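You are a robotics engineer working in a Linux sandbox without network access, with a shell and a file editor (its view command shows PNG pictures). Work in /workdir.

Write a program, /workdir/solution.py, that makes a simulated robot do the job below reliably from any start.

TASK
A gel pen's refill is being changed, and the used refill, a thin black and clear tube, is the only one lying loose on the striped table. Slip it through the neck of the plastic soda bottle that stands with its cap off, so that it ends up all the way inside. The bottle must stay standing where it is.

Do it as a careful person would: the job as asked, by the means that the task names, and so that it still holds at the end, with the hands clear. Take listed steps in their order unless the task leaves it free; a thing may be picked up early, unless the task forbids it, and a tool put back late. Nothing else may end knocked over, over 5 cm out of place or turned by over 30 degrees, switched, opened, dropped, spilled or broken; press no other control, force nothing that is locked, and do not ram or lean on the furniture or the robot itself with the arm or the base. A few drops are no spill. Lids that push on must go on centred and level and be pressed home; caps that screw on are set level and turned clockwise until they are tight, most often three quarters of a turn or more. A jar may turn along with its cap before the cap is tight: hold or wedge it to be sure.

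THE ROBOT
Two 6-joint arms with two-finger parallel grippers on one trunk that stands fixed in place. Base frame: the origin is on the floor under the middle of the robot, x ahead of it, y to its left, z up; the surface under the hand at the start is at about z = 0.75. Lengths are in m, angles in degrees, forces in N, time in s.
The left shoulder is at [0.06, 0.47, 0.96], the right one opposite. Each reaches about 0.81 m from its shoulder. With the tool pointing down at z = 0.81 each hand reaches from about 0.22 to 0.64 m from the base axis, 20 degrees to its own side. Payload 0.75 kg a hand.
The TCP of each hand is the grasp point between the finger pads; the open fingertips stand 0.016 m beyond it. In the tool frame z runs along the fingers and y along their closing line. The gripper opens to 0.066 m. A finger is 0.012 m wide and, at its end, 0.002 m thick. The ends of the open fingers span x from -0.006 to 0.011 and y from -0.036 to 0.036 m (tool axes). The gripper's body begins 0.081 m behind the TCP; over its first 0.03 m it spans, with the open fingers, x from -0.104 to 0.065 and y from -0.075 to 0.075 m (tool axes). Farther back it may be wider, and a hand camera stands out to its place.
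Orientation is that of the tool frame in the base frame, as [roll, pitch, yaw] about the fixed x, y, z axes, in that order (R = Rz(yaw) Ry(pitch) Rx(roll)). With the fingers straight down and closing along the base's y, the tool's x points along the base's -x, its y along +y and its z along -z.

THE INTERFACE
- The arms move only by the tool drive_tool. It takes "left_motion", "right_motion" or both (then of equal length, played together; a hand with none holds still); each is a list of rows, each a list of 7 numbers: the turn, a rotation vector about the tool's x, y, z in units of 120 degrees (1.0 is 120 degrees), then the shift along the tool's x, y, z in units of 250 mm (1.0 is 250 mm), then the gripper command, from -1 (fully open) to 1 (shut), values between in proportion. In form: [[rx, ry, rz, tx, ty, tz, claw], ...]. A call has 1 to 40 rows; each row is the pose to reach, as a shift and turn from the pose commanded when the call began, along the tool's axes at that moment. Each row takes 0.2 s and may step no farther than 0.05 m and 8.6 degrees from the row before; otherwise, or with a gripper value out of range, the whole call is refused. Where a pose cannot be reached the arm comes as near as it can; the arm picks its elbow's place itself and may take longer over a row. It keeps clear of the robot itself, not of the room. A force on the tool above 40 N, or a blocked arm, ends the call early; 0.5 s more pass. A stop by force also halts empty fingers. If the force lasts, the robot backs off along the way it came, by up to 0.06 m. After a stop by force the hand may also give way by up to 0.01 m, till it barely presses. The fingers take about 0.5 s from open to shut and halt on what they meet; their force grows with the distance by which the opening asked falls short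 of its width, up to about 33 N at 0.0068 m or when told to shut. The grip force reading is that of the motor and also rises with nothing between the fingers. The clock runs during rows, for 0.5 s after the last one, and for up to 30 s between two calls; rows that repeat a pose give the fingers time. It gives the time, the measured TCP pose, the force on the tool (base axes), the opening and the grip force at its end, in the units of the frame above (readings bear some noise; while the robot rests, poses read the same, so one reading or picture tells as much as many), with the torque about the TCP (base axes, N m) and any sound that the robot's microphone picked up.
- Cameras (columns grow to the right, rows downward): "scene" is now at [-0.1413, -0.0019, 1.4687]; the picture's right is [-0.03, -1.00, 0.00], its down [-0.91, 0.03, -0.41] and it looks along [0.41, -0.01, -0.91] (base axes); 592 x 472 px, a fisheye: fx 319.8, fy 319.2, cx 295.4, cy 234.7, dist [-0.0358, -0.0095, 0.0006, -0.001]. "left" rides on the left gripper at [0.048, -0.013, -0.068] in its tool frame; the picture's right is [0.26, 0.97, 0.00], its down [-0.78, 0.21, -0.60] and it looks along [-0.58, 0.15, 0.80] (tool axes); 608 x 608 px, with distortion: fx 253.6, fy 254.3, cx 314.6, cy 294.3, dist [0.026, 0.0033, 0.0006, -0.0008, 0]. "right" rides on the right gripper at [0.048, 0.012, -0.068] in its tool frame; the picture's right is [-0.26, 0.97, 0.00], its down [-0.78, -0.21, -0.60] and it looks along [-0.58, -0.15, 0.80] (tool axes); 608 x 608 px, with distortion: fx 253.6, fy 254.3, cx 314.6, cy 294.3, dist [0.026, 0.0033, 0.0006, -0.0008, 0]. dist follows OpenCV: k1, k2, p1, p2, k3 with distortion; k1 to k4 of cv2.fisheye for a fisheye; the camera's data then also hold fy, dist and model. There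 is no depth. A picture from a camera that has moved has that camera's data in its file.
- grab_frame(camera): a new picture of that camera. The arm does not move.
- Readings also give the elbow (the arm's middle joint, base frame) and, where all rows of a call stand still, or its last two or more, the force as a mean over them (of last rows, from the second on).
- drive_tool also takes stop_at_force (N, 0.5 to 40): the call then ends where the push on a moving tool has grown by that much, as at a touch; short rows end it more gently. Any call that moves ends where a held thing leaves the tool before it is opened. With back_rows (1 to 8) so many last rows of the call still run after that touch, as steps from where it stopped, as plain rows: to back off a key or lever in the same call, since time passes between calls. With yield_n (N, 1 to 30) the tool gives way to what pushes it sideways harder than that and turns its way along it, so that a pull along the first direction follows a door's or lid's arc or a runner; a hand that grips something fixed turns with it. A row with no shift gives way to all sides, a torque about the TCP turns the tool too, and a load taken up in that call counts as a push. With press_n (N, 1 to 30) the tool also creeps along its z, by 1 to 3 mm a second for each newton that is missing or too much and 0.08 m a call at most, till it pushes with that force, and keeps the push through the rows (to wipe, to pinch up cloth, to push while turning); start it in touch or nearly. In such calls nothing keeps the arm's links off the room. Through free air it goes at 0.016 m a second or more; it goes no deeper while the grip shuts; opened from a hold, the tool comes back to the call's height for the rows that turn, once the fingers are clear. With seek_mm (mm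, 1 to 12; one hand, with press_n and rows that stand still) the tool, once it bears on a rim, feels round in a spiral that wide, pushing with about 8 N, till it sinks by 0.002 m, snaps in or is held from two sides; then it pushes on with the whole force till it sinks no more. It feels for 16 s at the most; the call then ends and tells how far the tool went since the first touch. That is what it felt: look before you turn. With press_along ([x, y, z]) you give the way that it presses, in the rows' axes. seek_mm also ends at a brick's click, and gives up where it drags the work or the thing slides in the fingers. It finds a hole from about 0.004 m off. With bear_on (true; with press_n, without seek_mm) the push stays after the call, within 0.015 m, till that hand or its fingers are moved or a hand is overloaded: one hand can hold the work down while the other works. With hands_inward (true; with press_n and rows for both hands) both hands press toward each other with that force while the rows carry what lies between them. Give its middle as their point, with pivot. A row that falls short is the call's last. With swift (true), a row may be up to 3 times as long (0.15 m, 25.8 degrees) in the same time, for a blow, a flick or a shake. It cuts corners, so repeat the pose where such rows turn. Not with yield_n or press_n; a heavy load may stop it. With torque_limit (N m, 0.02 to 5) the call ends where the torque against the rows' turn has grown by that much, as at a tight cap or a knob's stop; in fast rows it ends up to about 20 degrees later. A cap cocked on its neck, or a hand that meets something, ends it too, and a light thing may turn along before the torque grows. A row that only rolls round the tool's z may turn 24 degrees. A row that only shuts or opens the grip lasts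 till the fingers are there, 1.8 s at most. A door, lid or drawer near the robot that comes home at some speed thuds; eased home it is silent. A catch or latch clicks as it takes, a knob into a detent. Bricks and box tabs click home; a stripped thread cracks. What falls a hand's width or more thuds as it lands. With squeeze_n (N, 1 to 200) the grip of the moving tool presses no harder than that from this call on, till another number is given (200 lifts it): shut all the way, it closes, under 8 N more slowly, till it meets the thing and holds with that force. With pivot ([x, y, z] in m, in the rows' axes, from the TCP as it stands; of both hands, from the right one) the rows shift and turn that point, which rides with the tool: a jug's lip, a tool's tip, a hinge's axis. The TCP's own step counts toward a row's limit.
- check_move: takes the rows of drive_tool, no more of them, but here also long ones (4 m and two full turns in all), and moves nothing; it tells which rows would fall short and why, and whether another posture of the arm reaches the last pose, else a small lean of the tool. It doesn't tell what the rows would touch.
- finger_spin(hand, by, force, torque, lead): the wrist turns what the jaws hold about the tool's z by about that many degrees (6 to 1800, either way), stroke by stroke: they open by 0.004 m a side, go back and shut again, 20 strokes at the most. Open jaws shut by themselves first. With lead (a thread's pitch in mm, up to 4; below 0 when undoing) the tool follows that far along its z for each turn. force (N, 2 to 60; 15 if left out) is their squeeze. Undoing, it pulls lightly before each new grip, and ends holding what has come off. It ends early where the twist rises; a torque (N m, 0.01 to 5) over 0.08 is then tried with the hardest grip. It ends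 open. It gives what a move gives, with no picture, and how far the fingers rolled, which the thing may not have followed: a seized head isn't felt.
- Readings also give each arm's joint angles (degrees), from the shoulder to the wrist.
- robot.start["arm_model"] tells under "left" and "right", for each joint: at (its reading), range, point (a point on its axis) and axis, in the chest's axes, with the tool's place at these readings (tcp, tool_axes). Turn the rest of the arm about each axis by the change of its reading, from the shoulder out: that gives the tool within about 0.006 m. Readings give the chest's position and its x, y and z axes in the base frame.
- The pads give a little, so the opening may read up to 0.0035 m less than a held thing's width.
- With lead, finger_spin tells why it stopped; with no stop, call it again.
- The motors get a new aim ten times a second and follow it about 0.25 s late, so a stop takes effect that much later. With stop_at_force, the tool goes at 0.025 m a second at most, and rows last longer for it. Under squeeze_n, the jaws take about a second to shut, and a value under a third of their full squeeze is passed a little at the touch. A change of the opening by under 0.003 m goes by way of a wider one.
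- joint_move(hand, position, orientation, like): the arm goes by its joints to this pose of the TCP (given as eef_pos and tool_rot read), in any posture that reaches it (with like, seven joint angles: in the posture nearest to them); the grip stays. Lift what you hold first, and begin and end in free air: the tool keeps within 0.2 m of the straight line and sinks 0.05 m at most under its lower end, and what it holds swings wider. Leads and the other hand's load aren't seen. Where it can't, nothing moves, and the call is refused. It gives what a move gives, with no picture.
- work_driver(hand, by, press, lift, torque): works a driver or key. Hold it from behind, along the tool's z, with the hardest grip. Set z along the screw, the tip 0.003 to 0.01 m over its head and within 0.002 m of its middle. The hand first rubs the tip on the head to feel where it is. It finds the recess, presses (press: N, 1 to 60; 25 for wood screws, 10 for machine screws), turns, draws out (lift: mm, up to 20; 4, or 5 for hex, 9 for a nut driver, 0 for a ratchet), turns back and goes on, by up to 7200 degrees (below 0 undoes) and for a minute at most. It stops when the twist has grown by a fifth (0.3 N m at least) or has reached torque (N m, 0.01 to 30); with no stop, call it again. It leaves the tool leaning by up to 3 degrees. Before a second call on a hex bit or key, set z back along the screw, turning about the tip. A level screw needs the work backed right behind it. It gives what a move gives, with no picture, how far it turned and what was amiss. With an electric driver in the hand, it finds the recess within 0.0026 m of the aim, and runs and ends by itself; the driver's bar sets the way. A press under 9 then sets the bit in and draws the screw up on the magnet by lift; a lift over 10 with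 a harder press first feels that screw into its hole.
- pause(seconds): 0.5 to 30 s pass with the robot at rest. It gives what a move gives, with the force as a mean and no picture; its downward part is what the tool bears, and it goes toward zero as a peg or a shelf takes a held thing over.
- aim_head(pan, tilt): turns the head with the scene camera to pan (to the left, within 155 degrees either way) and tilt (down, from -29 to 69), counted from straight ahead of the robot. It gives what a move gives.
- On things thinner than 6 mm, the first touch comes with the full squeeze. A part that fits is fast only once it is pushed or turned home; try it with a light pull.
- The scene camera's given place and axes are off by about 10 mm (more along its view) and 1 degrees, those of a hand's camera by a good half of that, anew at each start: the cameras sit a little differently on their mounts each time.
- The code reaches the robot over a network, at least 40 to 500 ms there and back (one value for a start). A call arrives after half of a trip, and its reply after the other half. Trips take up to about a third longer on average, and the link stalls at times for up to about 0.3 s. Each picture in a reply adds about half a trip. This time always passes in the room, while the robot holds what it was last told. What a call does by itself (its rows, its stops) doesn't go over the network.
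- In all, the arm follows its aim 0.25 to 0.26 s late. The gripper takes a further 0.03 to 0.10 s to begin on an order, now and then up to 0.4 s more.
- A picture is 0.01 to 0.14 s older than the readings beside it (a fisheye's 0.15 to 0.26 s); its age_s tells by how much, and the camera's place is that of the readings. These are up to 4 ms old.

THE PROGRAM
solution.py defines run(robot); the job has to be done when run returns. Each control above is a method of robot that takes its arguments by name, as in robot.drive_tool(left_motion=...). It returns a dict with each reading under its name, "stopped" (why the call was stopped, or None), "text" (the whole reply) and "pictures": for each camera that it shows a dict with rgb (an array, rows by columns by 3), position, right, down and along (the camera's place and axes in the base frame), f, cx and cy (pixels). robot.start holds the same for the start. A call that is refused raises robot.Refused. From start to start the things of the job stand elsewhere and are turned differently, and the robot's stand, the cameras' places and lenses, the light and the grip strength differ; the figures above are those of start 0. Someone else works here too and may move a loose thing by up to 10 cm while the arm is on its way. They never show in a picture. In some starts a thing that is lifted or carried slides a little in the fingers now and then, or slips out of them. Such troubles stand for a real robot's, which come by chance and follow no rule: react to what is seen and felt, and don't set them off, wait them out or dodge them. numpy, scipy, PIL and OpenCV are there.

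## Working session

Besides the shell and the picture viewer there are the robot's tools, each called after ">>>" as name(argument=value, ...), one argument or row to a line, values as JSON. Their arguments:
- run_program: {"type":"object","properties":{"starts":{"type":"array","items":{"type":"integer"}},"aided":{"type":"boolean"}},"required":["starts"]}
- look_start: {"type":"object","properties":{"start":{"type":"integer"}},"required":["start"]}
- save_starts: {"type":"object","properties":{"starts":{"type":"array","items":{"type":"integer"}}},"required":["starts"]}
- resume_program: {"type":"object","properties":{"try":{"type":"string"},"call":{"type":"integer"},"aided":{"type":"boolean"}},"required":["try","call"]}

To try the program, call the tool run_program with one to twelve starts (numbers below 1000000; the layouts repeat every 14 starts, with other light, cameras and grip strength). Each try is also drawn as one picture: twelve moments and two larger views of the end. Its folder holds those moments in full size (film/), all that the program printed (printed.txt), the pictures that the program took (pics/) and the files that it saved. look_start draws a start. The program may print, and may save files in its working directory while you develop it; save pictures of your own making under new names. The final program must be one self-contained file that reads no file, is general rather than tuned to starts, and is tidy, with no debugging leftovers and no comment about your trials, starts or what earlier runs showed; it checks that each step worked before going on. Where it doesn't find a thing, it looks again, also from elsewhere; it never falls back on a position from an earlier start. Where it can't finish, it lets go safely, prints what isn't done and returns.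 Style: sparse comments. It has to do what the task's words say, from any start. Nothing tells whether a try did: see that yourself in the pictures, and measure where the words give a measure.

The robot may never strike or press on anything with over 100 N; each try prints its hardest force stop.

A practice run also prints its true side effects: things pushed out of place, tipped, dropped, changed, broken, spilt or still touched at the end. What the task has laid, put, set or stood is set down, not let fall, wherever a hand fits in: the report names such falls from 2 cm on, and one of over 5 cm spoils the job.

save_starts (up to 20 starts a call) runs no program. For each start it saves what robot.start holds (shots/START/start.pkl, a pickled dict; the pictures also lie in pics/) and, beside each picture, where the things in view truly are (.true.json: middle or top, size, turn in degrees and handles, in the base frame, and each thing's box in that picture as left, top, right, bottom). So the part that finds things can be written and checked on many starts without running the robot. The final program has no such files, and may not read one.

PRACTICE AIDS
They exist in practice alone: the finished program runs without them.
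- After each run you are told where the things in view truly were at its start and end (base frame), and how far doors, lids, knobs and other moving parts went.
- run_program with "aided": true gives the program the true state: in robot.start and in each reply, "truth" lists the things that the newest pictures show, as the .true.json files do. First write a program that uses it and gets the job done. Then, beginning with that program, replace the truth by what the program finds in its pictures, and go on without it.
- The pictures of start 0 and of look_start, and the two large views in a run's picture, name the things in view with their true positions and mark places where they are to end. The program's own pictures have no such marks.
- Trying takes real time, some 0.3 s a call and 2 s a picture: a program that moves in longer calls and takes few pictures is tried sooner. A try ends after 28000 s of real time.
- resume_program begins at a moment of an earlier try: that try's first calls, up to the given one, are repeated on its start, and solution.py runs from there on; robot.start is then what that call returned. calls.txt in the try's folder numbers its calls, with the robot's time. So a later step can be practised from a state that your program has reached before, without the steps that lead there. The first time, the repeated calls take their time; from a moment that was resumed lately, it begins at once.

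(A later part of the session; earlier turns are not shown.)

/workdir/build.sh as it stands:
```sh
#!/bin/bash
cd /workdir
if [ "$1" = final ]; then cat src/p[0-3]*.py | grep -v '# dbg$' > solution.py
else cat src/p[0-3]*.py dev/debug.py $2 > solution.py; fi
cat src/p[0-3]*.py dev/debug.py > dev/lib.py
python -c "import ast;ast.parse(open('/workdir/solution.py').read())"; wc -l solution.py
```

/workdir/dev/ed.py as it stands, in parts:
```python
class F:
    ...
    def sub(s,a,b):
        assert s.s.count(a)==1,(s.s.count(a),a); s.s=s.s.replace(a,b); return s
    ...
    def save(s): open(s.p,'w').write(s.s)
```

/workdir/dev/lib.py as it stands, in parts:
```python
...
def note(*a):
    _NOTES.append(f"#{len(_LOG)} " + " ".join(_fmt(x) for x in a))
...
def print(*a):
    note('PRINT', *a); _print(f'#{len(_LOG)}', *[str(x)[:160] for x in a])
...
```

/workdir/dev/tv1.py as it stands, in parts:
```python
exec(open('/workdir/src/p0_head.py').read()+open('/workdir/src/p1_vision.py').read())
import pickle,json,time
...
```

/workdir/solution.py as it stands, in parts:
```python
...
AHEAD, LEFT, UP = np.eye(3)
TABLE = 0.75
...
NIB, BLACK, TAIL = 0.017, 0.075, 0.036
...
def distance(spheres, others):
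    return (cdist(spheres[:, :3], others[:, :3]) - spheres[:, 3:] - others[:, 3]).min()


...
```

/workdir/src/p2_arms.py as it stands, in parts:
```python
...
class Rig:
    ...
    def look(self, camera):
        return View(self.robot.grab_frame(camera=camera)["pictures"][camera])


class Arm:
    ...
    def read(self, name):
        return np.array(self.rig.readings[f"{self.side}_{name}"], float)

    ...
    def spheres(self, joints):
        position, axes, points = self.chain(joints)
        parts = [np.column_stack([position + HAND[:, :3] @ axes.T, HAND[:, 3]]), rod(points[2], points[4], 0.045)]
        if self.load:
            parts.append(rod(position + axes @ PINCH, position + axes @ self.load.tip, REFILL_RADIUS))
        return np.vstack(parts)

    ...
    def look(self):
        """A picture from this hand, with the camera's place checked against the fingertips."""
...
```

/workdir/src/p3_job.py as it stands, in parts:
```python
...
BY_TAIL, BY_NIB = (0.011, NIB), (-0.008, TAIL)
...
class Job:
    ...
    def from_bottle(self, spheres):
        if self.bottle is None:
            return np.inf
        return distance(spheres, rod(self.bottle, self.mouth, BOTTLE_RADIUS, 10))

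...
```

```bash
cd /workdir && cat src/p2_arms.py
```

```text
# The robot

def in_turns(start, goal):
    """Stops on the way between two postures, for an arm that has been halted before.

    Near full stretch, friction reads as an overload if the shoulder pulls up while the
    elbow bends. There the shoulder goes first, a little too far, and settles back.
    """
    change = goal - start
    if change[1] >= 0 or min(start[2], goal[2]) >= STRETCHED:
        return [goal]
    shoulder, elbow = np.eye(6)[1:3]
    share = (STRETCHED - start[2]) / change[2] if goal[2] > STRETCHED else 1
    steps = [-elbow, (share * change - 1.6) * shoulder, (1.6 + 2 * PLAY) * shoulder, 0 * change,
             elbow + share * change * (1 - shoulder)]
    return list(start + np.cumsum(steps, 0)) + ([goal] if share < 1 else [])


class Rig:
    """The robot with its latest readings."""

    def __init__(self, robot):
        self.robot, self.readings = robot, robot.start
        self.arms = [Arm(self, side) for side in ("left", "right")]

    def other(self, arm):
        return self.arms[arm is self.arms[0]]

    def move(self, arm, control, **arguments):
        """After a move that ends early, the poses commanded are known only roughly."""
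        try:
            self.readings = getattr(self.robot, control)(**arguments)
            trouble = self.readings["stopped"]
            if not trouble and ("out of reach" in self.readings["text"] or not arm.near_aim):
                trouble = f"the {arm.side} arm fell short"
        except self.robot.Refused as refusal:
            trouble = f"{control} was refused: {refusal}"
        if trouble:
            for each in self.arms:
                each.aim, each.adrift = each.joints, True
            arm.wary = True
            raise Setback(trouble)

    def look(self, camera):
        return View(self.robot.grab_frame(camera=camera)["pictures"][camera])


class Arm:
    """One arm: its kinematics, its readings and the joint angles that it is aimed at."""

    def __init__(self, rig, side):
        self.rig, self.side = rig, side
        model = rig.readings["arm_model"][side]
        chest, axes = np.array(rig.readings["chest position"]), np.array(rig.readings["chest axes"])
        self.used = np.linalg.norm(model["axis"], axis=1) > 0.5
        self.at, self.range = np.array(model["at"])[self.used], np.array(model["range"])[self.used]
        self.range = self.range + [4, -4]
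        self.range[0], self.range[2, 0] = SWING_RANGE, LEAST_BEND
        self.points = chest + np.array(model["point"])[self.used] @ axes
        self.axes = unit(np.array(model["axis"])[self.used] @ axes)
        self.tcp = chest + np.array(model["tcp"]) @ axes
        self.tool = Rotation.from_matrix((np.array(model["tool_axes"]) @ axes).T).as_matrix()
        self.shoulder = self.points[1]
        self.aim, self.slack, self.opening = self.joints, np.zeros(6), OPEN
        self.load, self.adrift, self.wary = None, False, False

    def read(self, name):
        return np.array(self.rig.readings[f"{self.side}_{name}"], float)

    @property
    def joints(self):
        return self.read("joint angles")[self.used]

    @property
    def pose(self):
        return self.read("eef_pos"), Rotation.from_euler("xyz", self.read("tool_rot"), degrees=True).as_matrix()

    @property
    def holds(self):
        return self.opening == 0 and 0.0012 < self.read("finger_gap") < 0.0075

    @property
    def lag(self):
        """How far the tool is above its aim."""
        return self.pose[0][2] - self.forward(self.aim)[0][2]

    @property
    def near_aim(self):
        shift, angle = apart(self.pose, self.forward(self.aim))
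        return shift < 0.075 and angle < 10

    def chain(self, joints):
        """The tool's place and axes, and a point on each joint's axis."""
        axes, shift, points = np.eye(3), np.zeros(3), []
        for axis, point, angle in zip(self.axes, self.points, joints - self.at):
            points.append(axes @ point + shift)
            turned = turn(axis, angle)
            axes, shift = axes @ turned, shift + axes @ (point - turned @ point)
        return axes @ self.tcp + shift, axes @ self.tool, points

    def forward(self, joints):
        return self.chain(joints)[:2]

    def inverse(self, position, axes):
        """The joint angles for this pose, elbow up and wrist unflipped, or None."""
        a = self.axes
        upper, fore = self.points[2] - self.shoulder, self.points[4] - self.points[2]
        reach = position - axes @ self.tool.T @ (self.tcp - self.points[4]) - self.shoulder
        cosine = (reach @ reach - upper @ upper - fore @ fore) / (2 * np.linalg.norm(upper) * np.linalg.norm(fore))
        if not -0.85 < cosine < 1:
            return None
        swing = angle_about(a[0], upper + fore, reach)
        bend = np.degrees(np.arccos(cosine)) - angle_about(a[2], upper, fore)
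        lift = angle_about(a[1], upper + turn(a[2], bend) @ fore, turn(a[0], -swing) @ reach)
        wrist = (turn(a[0], swing) @ turn(a[1], lift) @ turn(a[2], bend)).T @ axes @ self.tool.T
        options = []
        for sign in (1, -1):
            pitch = sign * angle_between(wrist @ a[5], a[3]) - angle_about(a[4], a[3], a[5])
            twist = angle_about(a[3], turn(a[4], pitch) @ a[5], wrist @ a[5])
            roll = angle_about(a[5], a[4], (turn(a[3], twist) @ turn(a[4], pitch)).T @ wrist @ a[4])
            options.append(wrap(self.at + [swing, lift, bend, twist, pitch, roll]))
        joints = min(options, key=lambda option: abs(option[3]))
        return joints if np.all(joints == np.clip(joints, *self.range.T)) else None

    def spheres(self, joints):
        position, axes, points = self.chain(joints)
        parts = [np.column_stack([position + HAND[:, :3] @ axes.T, HAND[:, 3]]), rod(points[2], points[4], 0.045)]
        if self.load:
            parts.append(rod(position + axes @ PINCH, position + axes @ self.load.tip, REFILL_RADIUS))
        return np.vstack(parts)

    def path(self, route):
        """Joint angles from the aim through these postures, one for each row."""
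        path = [self.aim]
        for goal in route:
            for stop in in_turns(path[-1], goal) if self.wary else [goal]:
                poses = [self.forward(joints) for joints in np.linspace(path[-1], stop, 11)]
                shift, angle = np.max([apart(a, b) for a, b in zip(poses, poses[1:])], 0)
                rows = 10 * max(shift / 0.04, angle / 7.5) * (1.5 if self.load else 1)
                path += list(np.linspace(path[-1], stop, int(rows) + 2)[1:])
        return path[1:]

    def follow(self, path):
        claw = 1 - 2 * self.opening / OPEN
        for first in range(0, len(path), 40):
            origin, frame = self.forward(self.aim)
            rows = []
            for joints in path[first:first + 40]:
                position, axes = self.forward(joints)
                spin = Rotation.from_matrix(frame.T @ axes).as_rotvec(degrees=True)
                rows.append(np.hstack([spin / 120, (position - origin) @ frame / 0.25, claw]).tolist())
                self.aim, self.slack = joints, np.clip(self.slack + joints - self.aim, -PLAY, PLAY)
            self.rig.move(self, "drive_tool", **{self.side + "_motion": rows})

    def reset_aim(self, joints):
        """Command a nearby posture outright, so that the aim is known again."""
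        position, axes = self.forward(joints)
        like = np.zeros(len(self.used))
        like[self.used] = self.aim = joints
        self.adrift = False
        self.rig.move(self, "joint_move", hand=self.side, position=position.tolist(), like=like.tolist(),
                      orientation=Rotation.from_matrix(axes).as_euler("xyz", degrees=True).tolist())

    def grip(self, opening):
        self.opening = opening
        self.follow([self.aim] * 4)

    def nudge(self, change, rows=1):
        """Turn the joints by these angles, taking up their play."""
        wanted = np.abs(change) > 0.07
        goal = self.aim + wanted * (change + np.sign(change) * PLAY - self.slack)
        self.follow(self.path(np.linspace(self.aim, goal, rows + 1)[1:]))

    def rise(self, height):
        """Go straight up or down; the tool leans only where the arm falls short."""
        (origin, frame), bend = self.forward(self.aim), min(self.aim[2], EASY_BEND)

        def residual(joints, goal, start):
            position, axes = self.forward(joints)
            lean = Rotation.from_matrix(frame.T @ axes).as_rotvec(degrees=True)
            return np.hstack([1000 * (position - goal), lean, max(bend - joints[2], 0), 0.01 * (joints - start)])

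        route = [np.clip(self.aim, *self.range.T)]
        for step in np.linspace(0, height, int(abs(height) / 0.015) + 2)[1:]:
            route.append(least_squares(residual, route[-1], bounds=self.range.T, args=(origin + UP * step, route[-1])).x)
        self.follow(self.path(route[1:]))

    def touch_down(self):
        """Lower the fingertips till they rest lightly on the table."""
        free_lag, free_force = self.lag, self.read("force")[2]
        for _ in range(40):
            height = self.pose[0][2] - FINGER_END - TABLE
            if height < -0.02:
                break
            self.rise(-0.003 if height < 0.02 else -0.008)
            sunk, push = height - (self.pose[0][2] - FINGER_END - TABLE), self.read("force")[2] - free_force
            note("down", height * 1000, sunk * 1000, (self.lag - free_lag) * 1000, push)  # dbg
            if push > 25 or (height < 0.016 and push > 5 and self.lag - free_lag > 0.0025):
                self.rise(self.lag - free_lag)
                return
            if sunk > 0.0024 or height >= 0.016:
                free_lag, free_force = self.lag, free_force + push / 2
        raise Setback("the table was not felt")

    def look(self):
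        """A picture from this hand, with the camera's place checked against the fingertips."""
        view = self.rig.look(self.side)
        position, axes = self.pose
        offset, contrast = fingertip_offset(view, position, axes, self.read("finger_gap"))
        note("tips", offset * 1000, contrast)  # dbg
        if contrast > 0.15:
            view.place -= axes @ offset
        return view


class Load:
    """The refill in the fingers, in tool axes, as the sightings of it tell."""

    def __init__(self, grasp):
        self.grasp, self.sightings = grasp, {}
        self.along = turn(LEFT, -grasp.lean) @ AHEAD
        self.end = PINCH + self.along * (grasp.grip + BLACK)

    @property
    def tip(self):
        return self.end + self.along * self.grasp.lead

    @property
    def overhang(self):
        return (self.tip - PINCH) @ self.along

    def sighted(self, station, camera, start, end):
        """Each sighting gives a plane through the refill and, if all its black part shows, one through its end."""
        ray = unit(end - camera)
        normal = unit(np.cross(ray, start - camera))
        trust = 0.15 / (1 + ((np.linalg.norm(end - start) - BLACK) / 0.006) ** 2)
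        self.sightings[station] = (camera, normal, trust * np.cross(normal, ray))
        planes = [(n, place) for place, *normals in self.sightings.values() for n in normals]
        planes += [(0.03 * n, self.end) for n in np.eye(3)]
        self.end = np.linalg.lstsq([n for n, _ in planes], [n @ place for n, place in planes], rcond=None)[0]
        normals = np.array([n for _, n, _ in self.sightings.values()])
        self.along = unit(np.linalg.solve(normals.T @ normals + 0.01 * np.eye(3), self.along))

    def slant(self, axes):
        return angle_between(axes @ self.along, -UP)

    def miss(self, position, axes, mouth):
        """Where the refill's line passes the mouth (x, y), and its tip's height over it."""
        tip, along = position + axes @ self.tip - mouth, axes @ self.along
        return tip - level(along) * tip[2] / min(along[2], -0.5)
```

```bash
cd /workdir && cat src/p3_job.py
```

```text
# The job

# The fingers pinch `grip` before the black part, and the tip stands out `lead` beyond it.
# The hand tilts by `lean` degrees along the refill and by `cant` across it.
Grasp = namedtuple("Grasp", "arm grip lead lean cant", defaults=(0, 0))
BY_TAIL, BY_NIB = (0.011, NIB), (-0.008, TAIL)
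# Heights of the refill's tip over the bottle's rim.
CARRIED, HOVER, POISED, ENTERED, DEEP = 0.075, 0.05, 0.022, -0.015, -0.068
FINGER_ROOM, LEAST_OVERHANG, MOST_SLANT = 0.035, 0.06, 14
# For each attempt, the two sides to watch from, in degrees round from the holding arm.
VIEW_ANGLES = [(80, 145), (92, 135), (70, 125), (100, 155)] * 3
# Places that both arms reach, for passing the refill on.
SHARED_PLACES = [Bar(1.0, start, start + BLACK * along) for along in (-LEFT, LEFT, AHEAD)
                 for start in np.array([(x, 0.0, TABLE + REFILL_RADIUS) for x in (0.3, 0.34, 0.27)])]


class Job:
    def __init__(self, robot):
        self.rig = Rig(robot)
        self.holder = self.rig.arms[0]
        self.bottle, self.bottle_seen = None, False
        self.last_lay, self.tries_with_grip = None, 0
        self.view_angles = VIEW_ANGLES[0]

    @property
    def watcher(self):
        return self.rig.other(self.holder)

    @property
    def mouth(self):
        return self.bottle + UP * BOTTLE_HEIGHT

    def from_bottle(self, spheres):
        if self.bottle is None:
            return np.inf
        return distance(spheres, rod(self.bottle, self.mouth, BOTTLE_RADIUS, 10))

    def free_path(self, arm, goal, other_posture):
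        """A path to this posture that is clear of the table, the bottle and the other arm, or None."""
        in_the_way = self.rig.other(arm).spheres(other_posture)

        def clearance(joints):
            spheres = arm.spheres(joints)
            return [self.from_bottle(spheres), distance(spheres, in_the_way), min(spheres[:, 2] - spheres[:, 3]) - TABLE]

        def ways_out(joints):
            raised, folded = np.clip(joints + RAISE, *arm.range.T), np.hstack([joints[0], PARKED[1:]])
            return [], [raised], [folded], [raised, folded], [raised, folded, PARKED]

        def length(stops):
            return np.abs(np.diff([arm.aim, *stops, goal], axis=0))[:, :3].sum() + len(stops)

        needed = np.minimum(np.clip(clearance(goal), [0.008, 0.028, 0.008], 0.045), clearance(arm.aim)) - 0.008
        detours = [out + back[::-1] for out, back in product(ways_out(arm.aim), ways_out(goal))]
        for detour in sorted(detours, key=length):
            path = arm.path([*detour, goal])
            if all(np.all(clearance(joints) >= needed) for joints in path):
                note("path", arm.side, goal, detour, len(path), np.array(clearance(goal)) * 1000)  # dbg
                return path
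        return None

    def travel(self, arm, goal):
        path = self.free_path(arm, goal, self.rig.other(arm).joints)
        if path is None:
            raise Setback(f"the {arm.side} arm has no free way")
        arm.follow(path + path[-1:] * 2)

    def draw_back(self):
        """Lift the holder straight off the table or the bottle."""
        arm = self.holder
        if not arm.holds:
            arm.load = None
        height = arm.forward(arm.aim)[0][2] - TABLE
        at_bottle = height > BOTTLE_HEIGHT or self.from_bottle(arm.spheres(arm.aim)) < 0.055
        clear = BOTTLE_HEIGHT + 0.18 if at_bottle else 0.11
        if clear - height > 0.01:
            arm.rise(clear - height)

    def rest(self, arm):
        posture, arm.opening = (WAITING, 0) if arm.load else (PARKED, OPEN)
        if np.abs(arm.aim - posture).max() > 3:
            try:
                self.travel(arm, posture)
            except Setback:
                if not arm.adrift or arm.pose[0][2] < TABLE + BOTTLE_HEIGHT + 0.09:
                    raise
        if arm.adrift:
            arm.reset_aim(posture)

    def park(self):
        self.draw_back()
        self.rest(self.watcher)
        self.rest(self.holder)

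    def overviews(self):
        """Pictures of the table, each from another place."""
        for pan, tilt in ((0, 48), (20, 58), (-20, 58)):
            self.park()
            self.rig.robot.aim_head(pan=pan, tilt=tilt)
            yield self.rig.look("scene")
        for arm, swing in product(self.rig.arms, (55, 30)):
            if not arm.load:
                self.park()
                self.travel(arm, np.array([swing, 0.0, 80.0, 0.0, 60.0, 0.0]))
                yield arm.look()

    # Finding the bottle

    def stations(self):
        """Two postures from which the watcher sees the bottle, well apart and clear of the holder."""
        holder, watcher = self.holder, self.watcher
        load = holder.load or Load(Grasp(holder, *BY_TAIL))
        taken = np.vstack([holder.spheres(self.upright(holder, load, self.mouth, h)) for h in (HOVER, DEEP)])
        heading, way = bearing(self.bottle - holder.shoulder), np.sign(holder.shoulder[1])
        found = []
        for angle in range(70, 166, 5):
            ahead = turn(UP, heading + way * angle) @ AHEAD
            across = np.cross(UP, ahead)
            for span, slope, pitch in ((0.25, 30, 62), (0.25, 38, 66), (0.28, 26, 50), (0.33, 22, 38), (0.4, 18, 30)):
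                axes = turn(across, pitch) @ tool_axes(-UP, ahead)
                joints = watcher.inverse(self.mouth - span * turn(across, slope) @ ahead - axes @ CAMERA, axes)
                if joints is not None and distance(watcher.spheres(joints), taken) > 0.04:
                    found.append((angle, span, joints))
                    break
        pairs = [(a, b) for a, b in combinations(found, 2) if b[0] - a[0] >= 25]
        first, second = self.view_angles
        best = min(pairs, default=(), key=lambda p: abs(p[1][0] - p[0][0] - second + first) + 0.3 * abs(p[0][0] - first)
                   + 100 * (p[0][1] + p[1][1]))
        note("stations", [b[:2] for b in best])  # dbg
        return [joints for _, _, joints in best]

    def watch(self, station):
        """The watcher's view from a station, set so that the bottle stands where it is taken to be."""
        if np.abs(self.watcher.aim - station).max() > 2:
            self.travel(self.watcher, station)
        view = self.rig.look(self.watcher.side)
        fit = find_bottle(view, self.bottle, 0.14)
        if fit is None:
            return None
        from_foot = (view.place - fit.foot) @ fit.axes
        foot = level(view.place - from_foot) + UP * TABLE
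        note("bottle", fit.score, foot * 1000, np.degrees(fit.axes[:2, 2]))  # dbg
        if np.linalg.norm(foot - self.bottle) > 0.035 or not self.bottle_seen:
            self.bottle, self.bottle_seen = foot, True
        view.place, view.axes = self.bottle + from_foot, fit.axes.T @ view.axes
        return view

    def watch_again(self, station):
        before, view = self.bottle, self.watch(station)
        self.bottle_seen = view is not None
        if view is None or self.bottle is not before:
            raise Setback("the bottle is not seen where it was")
        return view

    def locate_bottle(self):
        for view in self.overviews():
            for score, foot in find_feet(view, AREA_MIDDLE, AREA_EXTENT, 2):
                note("feet", score, foot * 1000)  # dbg
                if score > 0.05:
                    self.bottle = foot
                    if any(self.watch(station) for station in self.stations()):
                        return
        raise Setback("the bottle was not found")

    # Picking the refill up

    def upright(self, arm, load, mouth, height, now=False):
        """The posture that stands the refill's tip this high over a point; with now, the aim that does."""
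        if now:
            start = arm.aim
            (origin, frame), (position, axes) = arm.forward(start), arm.pose
            shift, turned = (position - origin) @ frame, frame.T @ axes
        else:
            swing = angle_about(arm.axes[0], arm.forward(PARKED)[0] - arm.shoulder, mouth - arm.shoulder)
            start, shift, turned = np.array([swing, 25.0, 70.0, 0.0, 0.0, 0.0]), np.zeros(3), np.eye(3)
        free = [0, 1, 2, 4, 5]

        def residual(angles):
            place, tool = arm.forward(np.insert(angles, 3, start[3]))
            miss = load.miss(place + tool @ shift, tool @ turned, mouth) - UP * height
            stretch = max(EASY_BEND - angles[2], 0)
            return np.hstack([miss * [1000, 1000, 500], 10 * (tool @ turned @ load.along + UP), 0.15 * stretch])

        bounds = arm.range[free].T
        return np.insert(least_squares(residual, np.clip(start[free], *bounds), bounds=bounds).x, 3, start[3])

    def reaches_bottle(self, grasp):
        arm, load = grasp.arm, Load(grasp)
        return load.slant(arm.forward(self.upright(arm, load, self.mouth, POISED))[1]) < MOST_SLANT / 2

    def over_refill(self, grasp, bar, height):
        """The posture with the fingers this high over their place on the lying refill, or None."""
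        along = unit(bar.end - bar.start)
        axes = turn(along, grasp.cant) @ turn(np.cross(along, UP), grasp.lean) @ tool_axes(along, -UP)
        joints = grasp.arm.inverse(bar.start - along * grasp.grip + UP * height - axes @ PINCH, axes)
        if joints is not None and self.from_bottle(grasp.arm.spheres(joints)) > 0.012:
            return joints
        return None

    def approach(self, grasp, bar, first=0):
        """The postures for a look at the whole refill, for a close look and at the table, or None."""
        stages = [(grasp._replace(lean=max(grasp.lean, 18)), 0.11), (grasp, 0.035), (grasp, 0)]
        postures = [self.over_refill(how, bar, height) for how, height in stages[first:]]
        return None if any(joints is None for joints in postures) else postures

    def choose_grasp(self, bar):
        serves = {arm: self.reaches_bottle(Grasp(arm, *BY_TAIL)) for arm in self.rig.arms}
        choices = []
        for arm, ends, lean, cant in product(serves, (BY_TAIL, BY_NIB), (0, 12, -12, 24, -24, 36), (0, 10, -10, 20, -20)):
            grasp, turned = Grasp(arm, *ends, lean, cant), bar if ends is BY_TAIL else reversed_bar(bar)
            postures = self.approach(grasp, turned)
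            if postures:
                stretch = max(EASY_BEND - min(joints[2] for joints in postures), 0)
                cost = (abs(lean) + 1.5 * (abs(cant) + stretch) + 8 * (ends is BY_NIB)
                        + 5 * (arm is not self.holder) + 40 * (not serves[arm]))
                choices.append((cost, grasp, turned, postures[0]))
        for _, grasp, turned, first in sorted(choices, key=lambda choice: choice[0]):
            if self.free_path(grasp.arm, first, PARKED):
                return grasp, turned
        return None

    def inspect(self, bar):
        """Look at a likely refill from above; gives the grasp and the refill as seen there, or None."""
        for last_look in (False, False, True):
            choice = self.choose_grasp(bar)
            if choice is None:
                return None
            grasp, expected = choice
            note("grasp", grasp.arm.side, grasp[1:], expected.start * 1000, expected.end * 1000)  # dbg
            self.holder = grasp.arm
            self.rest(self.watcher)
            self.travel(self.holder, self.approach(grasp, expected)[0])
            seen = find_lying_refills(self.holder.look(), (bar.start + bar.end) / 2, (0.14, 0.14), 0.6, 0.6)
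            if not seen:
                return None
            bar = seen[0]
            note("seen", bar.score, bar.start * 1000, bar.end * 1000)  # dbg
            turned = same_way(bar, expected)
            if np.linalg.norm(turned.start - expected.start) < 0.04 and self.approach(grasp, turned, first=1):
                if last_look or (turned is bar) == (grasp.lead == NIB):
                    return grasp, turned
        return None

    def fetch(self):
        for view in self.overviews():
            for bar in find_lying_refills(view, AREA_MIDDLE, AREA_EXTENT, 0.5, 0.24)[:2]:
                note("candidate", bar.score, bar.start * 1000, bar.end * 1000)  # dbg
                found = self.inspect(bar)
                if found:
                    self.pick(*found)
                    return
        raise Setback("no refill was found within reach")

    def pick(self, grasp, bar):
        arm = grasp.arm
        self.travel(arm, self.approach(grasp, bar, first=1)[0])
        bar = find_near_end(arm.look(), bar)
        postures = bar and self.approach(grasp, bar, first=1)
        if not postures:
            raise Setback("the refill is no longer under the hand")
        note("near", bar.score, bar.start * 1000, bar.end * 1000)  # dbg
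        arm.opening, self.last_lay = AJAR, bar
        self.lower(arm, postures[-1])
        if grasp.cant:
            arm.grip(AJAR / 2)
            arm.rise(-AJAR / 2 * np.radians(abs(grasp.cant)))
        arm.grip(0)
        note("gripped", arm.read("finger_gap") * 1000, arm.pose[0] * 1000, arm.forward(postures[-1])[0] * 1000)  # dbg
        if not arm.holds:
            raise Setback("the fingers missed the refill")
        arm.load, self.tries_with_grip = Load(grasp._replace(cant=0)), 0
        self.park()
        if not arm.holds:
            raise Setback("the refill slipped out of the fingers")

    def lower(self, arm, joints):
        """Set the fingertips on the table at this posture, from just above it."""
        position, axes = arm.forward(joints)
        for height in (0.028, 0.022):
            above = arm.inverse(position + UP * height, axes)
            if above is None:
                raise Setback("the way down to the table is out of reach")
            arm.follow(arm.path([arm.aim + above - arm.joints]))
            note("above", (arm.pose[0] - position) * 1000, arm.read("force"))  # dbg
        arm.touch_down()

    def lay_down(self, bars):
        arm = self.holder
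        postures = next(filter(None, (self.approach(arm.load.grasp, bar) for bar in bars)), None)
        if postures is None:
            raise Setback("there is no free place for the refill")
        self.travel(arm, postures[0])
        self.travel(arm, postures[1])
        self.lower(arm, postures[2])
        arm.load = None
        arm.grip(AJAR)
        self.park()

    def put_back(self):
        if self.holder.load:
            self.lay_down([self.last_lay, *SHARED_PLACES])

    # Slipping it in

    def bring(self, height):
        """Stand the refill over the mouth with its tip at this height, by the readings."""
        arm, free_lag = self.holder, self.holder.lag
        for _ in range(12):
            if not arm.holds:
                raise Setback("the refill slipped out of the fingers")
            if arm.lag - free_lag > 0.03:
                raise Setback("the hand met something over the bottle")
            miss = arm.load.miss(*arm.pose, self.mouth)
            aside = np.linalg.norm(level(miss))
            aim = self.upright(arm, arm.load, self.mouth, max(height, miss[2] - 0.018 * (aside < 0.005)), now=True)
            note("bring", miss * 1000, angle_between(arm.pose[1] @ arm.load.along, -UP), aim - arm.aim, arm.joints, (arm.lag - free_lag) * 1000, np.linalg.norm(arm.read("force")))  # dbg
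            if aside < 0.0015 and abs(miss[2] - height) < 0.007 and np.abs(aim - arm.aim).max() < 2:
                break
            arm.nudge(aim - arm.aim, rows=3)

    def sight(self, stations, index):
        """Measure the held refill against the bottle from one station."""
        arm, view = self.holder, self.watch_again(stations[index])
        position, axes = arm.pose
        bar = find_held_refill(view, position + axes @ arm.load.end, axes @ arm.load.along)
        if bar is None:
            raise Setback("the held refill was not seen")
        arm.load.sighted(index, *((point - position) @ axes for point in (view.place, bar.start, bar.end)))
        note("sight", index, bar.score, np.linalg.norm(bar.end - bar.start) * 1000, arm.load.end * 1000, arm.load.along, arm.load.miss(position, axes, self.mouth) * 1000, truth_miss())  # dbg

    def check(self, stations):
        """How far the refill's line is from the mouth's middle, seen from both stations."""
        for index in sorted((0, 1), key=lambda i: np.abs(stations[i] - self.watcher.aim).max()):
            self.sight(stations, index)
        return np.linalg.norm(level(self.holder.load.miss(*self.holder.pose, self.mouth)))

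    def insert(self):
        arm, stations = self.holder, self.stations()
        if not stations:
            raise Setback("the bottle cannot be watched from two sides")
        arm.load = Load(arm.load.grasp)
        self.tries_with_grip += 1
        self.travel(arm, self.upright(arm, arm.load, self.mouth, CARRIED))
        self.bring(HOVER)
        self.check(stations)
        for _ in range(4):
            self.bring(POISED)
            if self.check(stations) < 0.004 and arm.load.slant(arm.pose[1]) < MOST_SLANT:
                break
        else:
            raise Setback("the refill did not come into line with the neck")
        if arm.load.overhang < LEAST_OVERHANG:
            raise Setback("the refill is held too near its tip")
        for depth in (ENTERED, max(DEEP, FINGER_ROOM - arm.load.overhang)):
            self.bring(depth)
            if self.check(stations) > MOUTH_RADIUS - REFILL_RADIUS:
                raise Setback("the refill is not in the neck")
        if arm.load.miss(*arm.pose, self.mouth)[2] > depth / 2:
            raise Setback("the refill did not go down into the neck")
        arm.load = None
        arm.grip(AJAR)

    def refill_is_inside(self):
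        stations = sorted(self.stations(), key=lambda joints: np.abs(joints - self.watcher.aim).max())
        return bool(stations) and all(shows_refill_inside(self.watch_again(s), self.bottle) for s in stations)

    def attempt(self):
        """One go at what is still to do."""
        self.park()
        if not self.bottle_seen:
            self.locate_bottle()
        if self.tries_with_grip >= 3:
            self.tries_with_grip = 0
            self.put_back()
        if not self.holder.load:
            if self.last_lay and self.refill_is_inside():
                return
            self.fetch()
        if not self.reaches_bottle(self.holder.load.grasp):
            self.lay_down(SHARED_PLACES)
            self.fetch()
        self.insert()
        self.draw_back()
        if not self.refill_is_inside():
            raise Setback("the refill was let go but is not seen in the bottle")

    def finish(self):
        self.park()
        self.put_back()


def succeeds(step):
    try:
        step()
    except Setback as setback:
        print(f"Setback: {setback}.")
        return False
    return True


def run(robot):
    job, done = Job(robot), False
    for angles in VIEW_ANGLES:
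        job.view_angles = angles
        done = succeeds(job.attempt)
        if done:
            break
    if not any(succeeds(job.finish) for _ in range(3)):
        print("Not done: the hands could not be emptied and parked.")
    print("The refill is in the bottle." if done else "Not done: the refill was not seen inside the bottle.")
```

```bash
cd /workdir && cp solution.py dev/solution_before_tidy.py && cat dev/ed.py && cd dev && grep -n "upright\|\.lower\|Job\." debug.py inject.py | head -30
```

```text
class F:
    def __init__(s,p): s.p='/workdir/src/'+p; s.s=open(s.p).read()
    def sub(s,a,b):
        assert s.s.count(a)==1,(s.s.count(a),a); s.s=s.s.replace(a,b); return s
    def between(s,a,b,new):
        i=s.s.index(a); j=s.s.index(b,i) if b else len(s.s); s.s=s.s[:i]+new+s.s[j:]; return s
    def save(s): open(s.p,'w').write(s.s)
debug.py:30:                if any(w in line.lower() for w in ('sound', 'short', 'stopped', 'heard', 'clear of')): note('TEXT', line[:300])
inject.py:10:    insert, bring, reaches, inspect, pick, lower = Job.insert, Job.bring, Job.reaches_bottle, Job.inspect, Job.pick, Job.lower
inject.py:14:        Job.reaches_bottle = lambda s, g: g.arm.side == 'right' and reaches(s, g)
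inject.py:19:        Job.pick = f
inject.py:25:        Job.lower = f
inject.py:30:        Job.bring = f
inject.py:32:        rest = Job.rest
inject.py:37:        Job.rest = f
```

```bash
cd /workdir/dev && cat inject.py && python - <<'EOF'
from ed import F
import re
p3=F('p3_job.py')
# take upright & lower out of Job
i=p3.s.index("    def upright(self, arm, load, mouth, height, now=False):"); j=p3.s.index("    def reaches_bottle")
upright=p3.s[i:j]; p3.s=p3.s[:i]+p3.s[j:]
i=p3.s.index("    def lower(self, arm, joints):"); j=p3.s.index("    def lay_down")
lower=p3.s[i:j]; p3.s=p3.s[:i]+p3.s[j:]
upright=upright.replace("(self, arm, load,","(self, load,").replace("arm.","self.")
lower=lower.replace("(self, arm, joints)","(self, joints)").replace("arm.","self.")
p3.s=p3.s.replace("self.upright(holder, ","holder.upright(").replace("self.upright(arm, ","arm.upright(").replace("self.lower(arm, ","arm.lower(")
p3.sub("""            return [self.from_bottle(spheres), distance(spheres, in_the_way), min(spheres[:, 2] - spheres[:, 3]) - TABLE]
""","""            over_table = min(spheres[:, 2] - spheres[:, 3]) - TABLE
            return [self.from_bottle(spheres), distance(spheres, in_the_way), over_table]
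""")
p3.sub("product(serves, (BY_TAIL, BY_NIB), (0, 12, -12, 24, -24, 36), (0, 10, -10, 20, -20)):","product(serves, (BY_TAIL, BY_NIB), LEANS, CANTS):")
p3.sub("""BY_TAIL, BY_NIB = (0.011, NIB), (-0.008, TAIL)
""","""BY_TAIL, BY_NIB = (0.011, NIB), (-0.008, TAIL)
LEANS, CANTS = (0, 12, -12, 24, -24, 36), (0, 10, -10, 20, -20)
FINGER_ROOM, LEAST_OVERHANG, MOST_SLANT = 0.035, 0.06, 14
""")
p3.sub("""-0.015, -0.068
FINGER_ROOM, LEAST_OVERHANG, MOST_SLANT = 0.035, 0.06, 14
""","""-0.015, -0.068
""")
p3.sub("""        pairs = [(a, b) for a, b in combinations(found, 2) if b[0] - a[0] >= 25]
        first, second = self.view_angles
        best = min(pairs, default=(), key=lambda p: abs(p[1][0] - p[0][0] - second + first) + 0.3 * abs(p[0][0] - first)
                   + 100 * (p[0][1] + p[1][1]))
        note("stations", [b[:2] for b in best])  # dbg
        return [joints for _, _, joints in best]
""","""
        def cost(pair):
            (a, b), (first, second) = pair, self.view_angles
            return abs(b.angle - a.angle - second + first) + 0.3 * abs(a.angle - first) + 100 * (a.span + b.span)

        best = min(((a, b) for a, b in combinations(found, 2) if b.angle - a.angle >= 25), key=cost, default=())
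        note("stations", [b[:2] for b in best])  # dbg
        return [station.joints for station in best]
""")
p3.sub("found.append((angle, span, joints))","found.append(Station(angle, span, joints))")
p3.sub("""# For each attempt, the two sides""","""Station = namedtuple("Station", "angle span joints")
# For each attempt, the two sides""")
p3.save()
p2=F('p2_arms.py')
p2.sub("    def spheres(self, joints):", upright+"    def spheres(self, joints):")
p2.sub("""    def look(self):
        \"\"\"A picture""", lower+"""    def look(self):
        \"\"\"A picture""")
p2.sub("""            route.append(least_squares(residual, route[-1], bounds=self.range.T, args=(origin + UP * step, route[-1])).x)
""","""            fit = least_squares(residual, route[-1], bounds=self.range.T, args=(origin + UP * step, route[-1]))
            route.append(fit.x)
""")
p2.save()
p1=F('p1_vision.py'); p1.s=p1.s.rstrip("\n")+"\n\n"; p1.save()
EOF
cd /workdir && ./build.sh final && awk 'length>120' solution.py; python - <<'EOF'
import re
s=open('/workdir/solution.py').read()
print(len(re.findall(r'\n{4,}',s)))
for m in re.finditer(r'\n+# (The robot|The job|Pictures|Geometry)\n+',s): print(repr(m.group(0)))
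EOF
python -m pyflakes solution.py; python -m pycodestyle --max-line-length=120 solution.py | head; diff dev/solution_before_tidy.py solution.py
```

```text
_inner = _run
def _run(robot):
    b = tuple(np.round(np.array(_TRUTH['soda bottle']['centre'][:2]) * 1000))
    mode = min(_MODES.items(), key=lambda kv: np.abs(np.subtract(_LAY[kv[0]], b)).sum())[1]
    del VIEW_ANGLES[8:]
    print('mode', mode); state = {}
    def once(k):
        first = k not in state; state[k] = 1; return first
    insert, bring, reaches, inspect, pick, lower = Job.insert, Job.bring, Job.reaches_bottle, Job.inspect, Job.pick, Job.lower
    def drop(arm):
        arm.grip(0.012); arm.grip(0)
    if mode[0] == 'relay':
        Job.reaches_bottle = lambda s, g: g.arm.side == 'right' and reaches(s, g)
    if mode[0] == 'tilt':
        def f(s, g, bar):
            if not once(1): return pick(s, g, bar)
            pick(s, g._replace(lean=mode[1]), bar); g.arm.load = Load(g)
        Job.pick = f
    if mode[0] == 'off':
        def f(s, a, q):
            if once(1):
                p, ax = a.forward(q); q = a.inverse(p + ax[:, 0] * mode[1], ax)
            lower(s, a, q)
        Job.lower = f
    if mode[0] == 'dropat':
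        def f(s, h):
            bring(s, h)
            if h == mode[1] and once(1): drop(s.holder)
        Job.bring = f
    if mode[0] == 'droplift':
        rest = Job.rest
        def f(s, a):
            if a.load and once(1):
                p = a.path([WAITING]); a.follow(p[:mode[1]]); drop(a)
            rest(s, a)
        Job.rest = f
    _inner(robot)
_LAY = {0: (445, -156), 5: (463, -203), 1: (364, -158), 10: (456, -92), 11: (372, -74), 12: (310, -195), 13: (328, -177), 2: (311, -163), 3: (461, -94), 4: (506, -57), 6: (394, -220), 7: (425, -136), 8: (457, -179), 9: (481, -24)}
_MODES = {2:('relay',),3:('droplift',20),5:('dropat',POISED),11:('droplift',14),9:('dropat',HOVER)}
1052 solution.py
0
'\n\n\n# Geometry\n\n'
'\n\n\n# Pictures\n\n'
'\n\n\n# The robot\n\n'
'\n\n\n# The job\n\n'
399d398
< 
523a523,542
>     def upright(self, load, mouth, height, now=False):
>         """The posture that stands the refill's tip this high over a point; with now, the aim that does."""
>         if now:
>             start = self.aim
>             (origin, frame), (position, axes) = self.forward(start), self.pose
>             shift, turned = (position - origin) @ frame, frame.T @ axes
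>         else:
>             swing = angle_about(self.axes[0], self.forward(PARKED)[0] - self.shoulder, mouth - self.shoulder)
>             start, shift, turned = np.array([swing, 25.0, 70.0, 0.0, 0.0, 0.0]), np.zeros(3), np.eye(3)
>         free = [0, 1, 2, 4, 5]
> 
>         def residual(angles):
>             place, tool = self.forward(np.insert(angles, 3, start[3]))
>             miss = load.miss(place + tool @ shift, tool @ turned, mouth) - UP * height
>             stretch = max(EASY_BEND - angles[2], 0)
>             return np.hstack([miss * [1000, 1000, 500], 10 * (tool @ turned @ load.along + UP), 0.15 * stretch])
> 
>         bounds = self.range[free].T
>         return np.insert(least_squares(residual, np.clip(start[free], *bounds), bounds=bounds).x, 3, start[3])
> 
584c603,604
<             route.append(least_squares(residual, route[-1], bounds=self.range.T, args=(origin + UP * step, route[-1])).x)
---
>             fit = least_squares(residual, route[-1], bounds=self.range.T, args=(origin + UP * step, route[-1]))
>             route.append(fit.x)
602a623,632
>     def lower(self, joints):
>         """Set the fingertips on the table at this posture, from just above it."""
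>         position, axes = self.forward(joints)
>         for height in (0.028, 0.022):
>             above = self.inverse(position + UP * height, axes)
>             if above is None:
>                 raise Setback("the way down to the table is out of reach")
>             self.follow(self.path([self.aim + above - self.joints]))
>         self.touch_down()
> 
655a686,687
> LEANS, CANTS = (0, 12, -12, 24, -24, 36), (0, 10, -10, 20, -20)
> FINGER_ROOM, LEAST_OVERHANG, MOST_SLANT = 0.035, 0.06, 14
658c690
< FINGER_ROOM, LEAST_OVERHANG, MOST_SLANT = 0.035, 0.06, 14
---
> Station = namedtuple("Station", "angle span joints")
693c725,726
<             return [self.from_bottle(spheres), distance(spheres, in_the_way), min(spheres[:, 2] - spheres[:, 3]) - TABLE]
---
>             over_table = min(spheres[:, 2] - spheres[:, 3]) - TABLE
>             return [self.from_bottle(spheres), distance(spheres, in_the_way), over_table]
761c794
<         taken = np.vstack([holder.spheres(self.upright(holder, load, self.mouth, h)) for h in (HOVER, DEEP)])
---
>         taken = np.vstack([holder.spheres(holder.upright(load, self.mouth, h)) for h in (HOVER, DEEP)])
771c804
<                     found.append((angle, span, joints))
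---
>                     found.append(Station(angle, span, joints))
773,777c806,812
<         pairs = [(a, b) for a, b in combinations(found, 2) if b[0] - a[0] >= 25]
<         first, second = self.view_angles
<         best = min(pairs, default=(), key=lambda p: abs(p[1][0] - p[0][0] - second + first) + 0.3 * abs(p[0][0] - first)
<                    + 100 * (p[0][1] + p[1][1]))
<         return [joints for _, _, joints in best]
---
> 
>         def cost(pair):
>             (a, b), (first, second) = pair, self.view_angles
>             return abs(b.angle - a.angle - second + first) + 0.3 * abs(a.angle - first) + 100 * (a.span + b.span)
> 
>         best = min(((a, b) for a, b in combinations(found, 2) if b.angle - a.angle >= 25), key=cost, default=())
>         return [station.joints for station in best]
812,831d846
<     def upright(self, arm, load, mouth, height, now=False):
<         """The posture that stands the refill's tip this high over a point; with now, the aim that does."""
<         if now:
<             start = arm.aim
<             (origin, frame), (position, axes) = arm.forward(start), arm.pose
<             shift, turned = (position - origin) @ frame, frame.T @ axes
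<         else:
<             swing = angle_about(arm.axes[0], arm.forward(PARKED)[0] - arm.shoulder, mouth - arm.shoulder)
<             start, shift, turned = np.array([swing, 25.0, 70.0, 0.0, 0.0, 0.0]), np.zeros(3), np.eye(3)
<         free = [0, 1, 2, 4, 5]
< 
<         def residual(angles):
<             place, tool = arm.forward(np.insert(angles, 3, start[3]))
<             miss = load.miss(place + tool @ shift, tool @ turned, mouth) - UP * height
<             stretch = max(EASY_BEND - angles[2], 0)
<             return np.hstack([miss * [1000, 1000, 500], 10 * (tool @ turned @ load.along + UP), 0.15 * stretch])
< 
<         bounds = arm.range[free].T
<         return np.insert(least_squares(residual, np.clip(start[free], *bounds), bounds=bounds).x, 3, start[3])
< 
834c849
<         return load.slant(arm.forward(self.upright(arm, load, self.mouth, POISED))[1]) < MOST_SLANT / 2
---
>         return load.slant(arm.forward(arm.upright(load, self.mouth, POISED))[1]) < MOST_SLANT / 2
854c869
<         for arm, ends, lean, cant in product(serves, (BY_TAIL, BY_NIB), (0, 12, -12, 24, -24, 36), (0, 10, -10, 20, -20)):
---
>         for arm, ends, lean, cant in product(serves, (BY_TAIL, BY_NIB), LEANS, CANTS):
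904c919
<         self.lower(arm, postures[-1])
---
>         arm.lower(postures[-1])
916,925d930
<     def lower(self, arm, joints):
<         """Set the fingertips on the table at this posture, from just above it."""
<         position, axes = arm.forward(joints)
<         for height in (0.028, 0.022):
<             above = arm.inverse(position + UP * height, axes)
<             if above is None:
<                 raise Setback("the way down to the table is out of reach")
<             arm.follow(arm.path([arm.aim + above - arm.joints]))
<         arm.touch_down()
< 
933c938
<         self.lower(arm, postures[2])
---
>         arm.lower(postures[2])
954c959
<             aim = self.upright(arm, arm.load, self.mouth, max(height, miss[2] - 0.018 * (aside < 0.005)), now=True)
---
>             aim = arm.upright(arm.load, self.mouth, max(height, miss[2] - 0.018 * (aside < 0.005)), now=True)
980c985
<         self.travel(arm, self.upright(arm, arm.load, self.mouth, CARRIED))
---
>         self.travel(arm, arm.upright(arm.load, self.mouth, CARRIED))
python3.13: No module named pyflakes
python3.13: No module named pycodestyle
```

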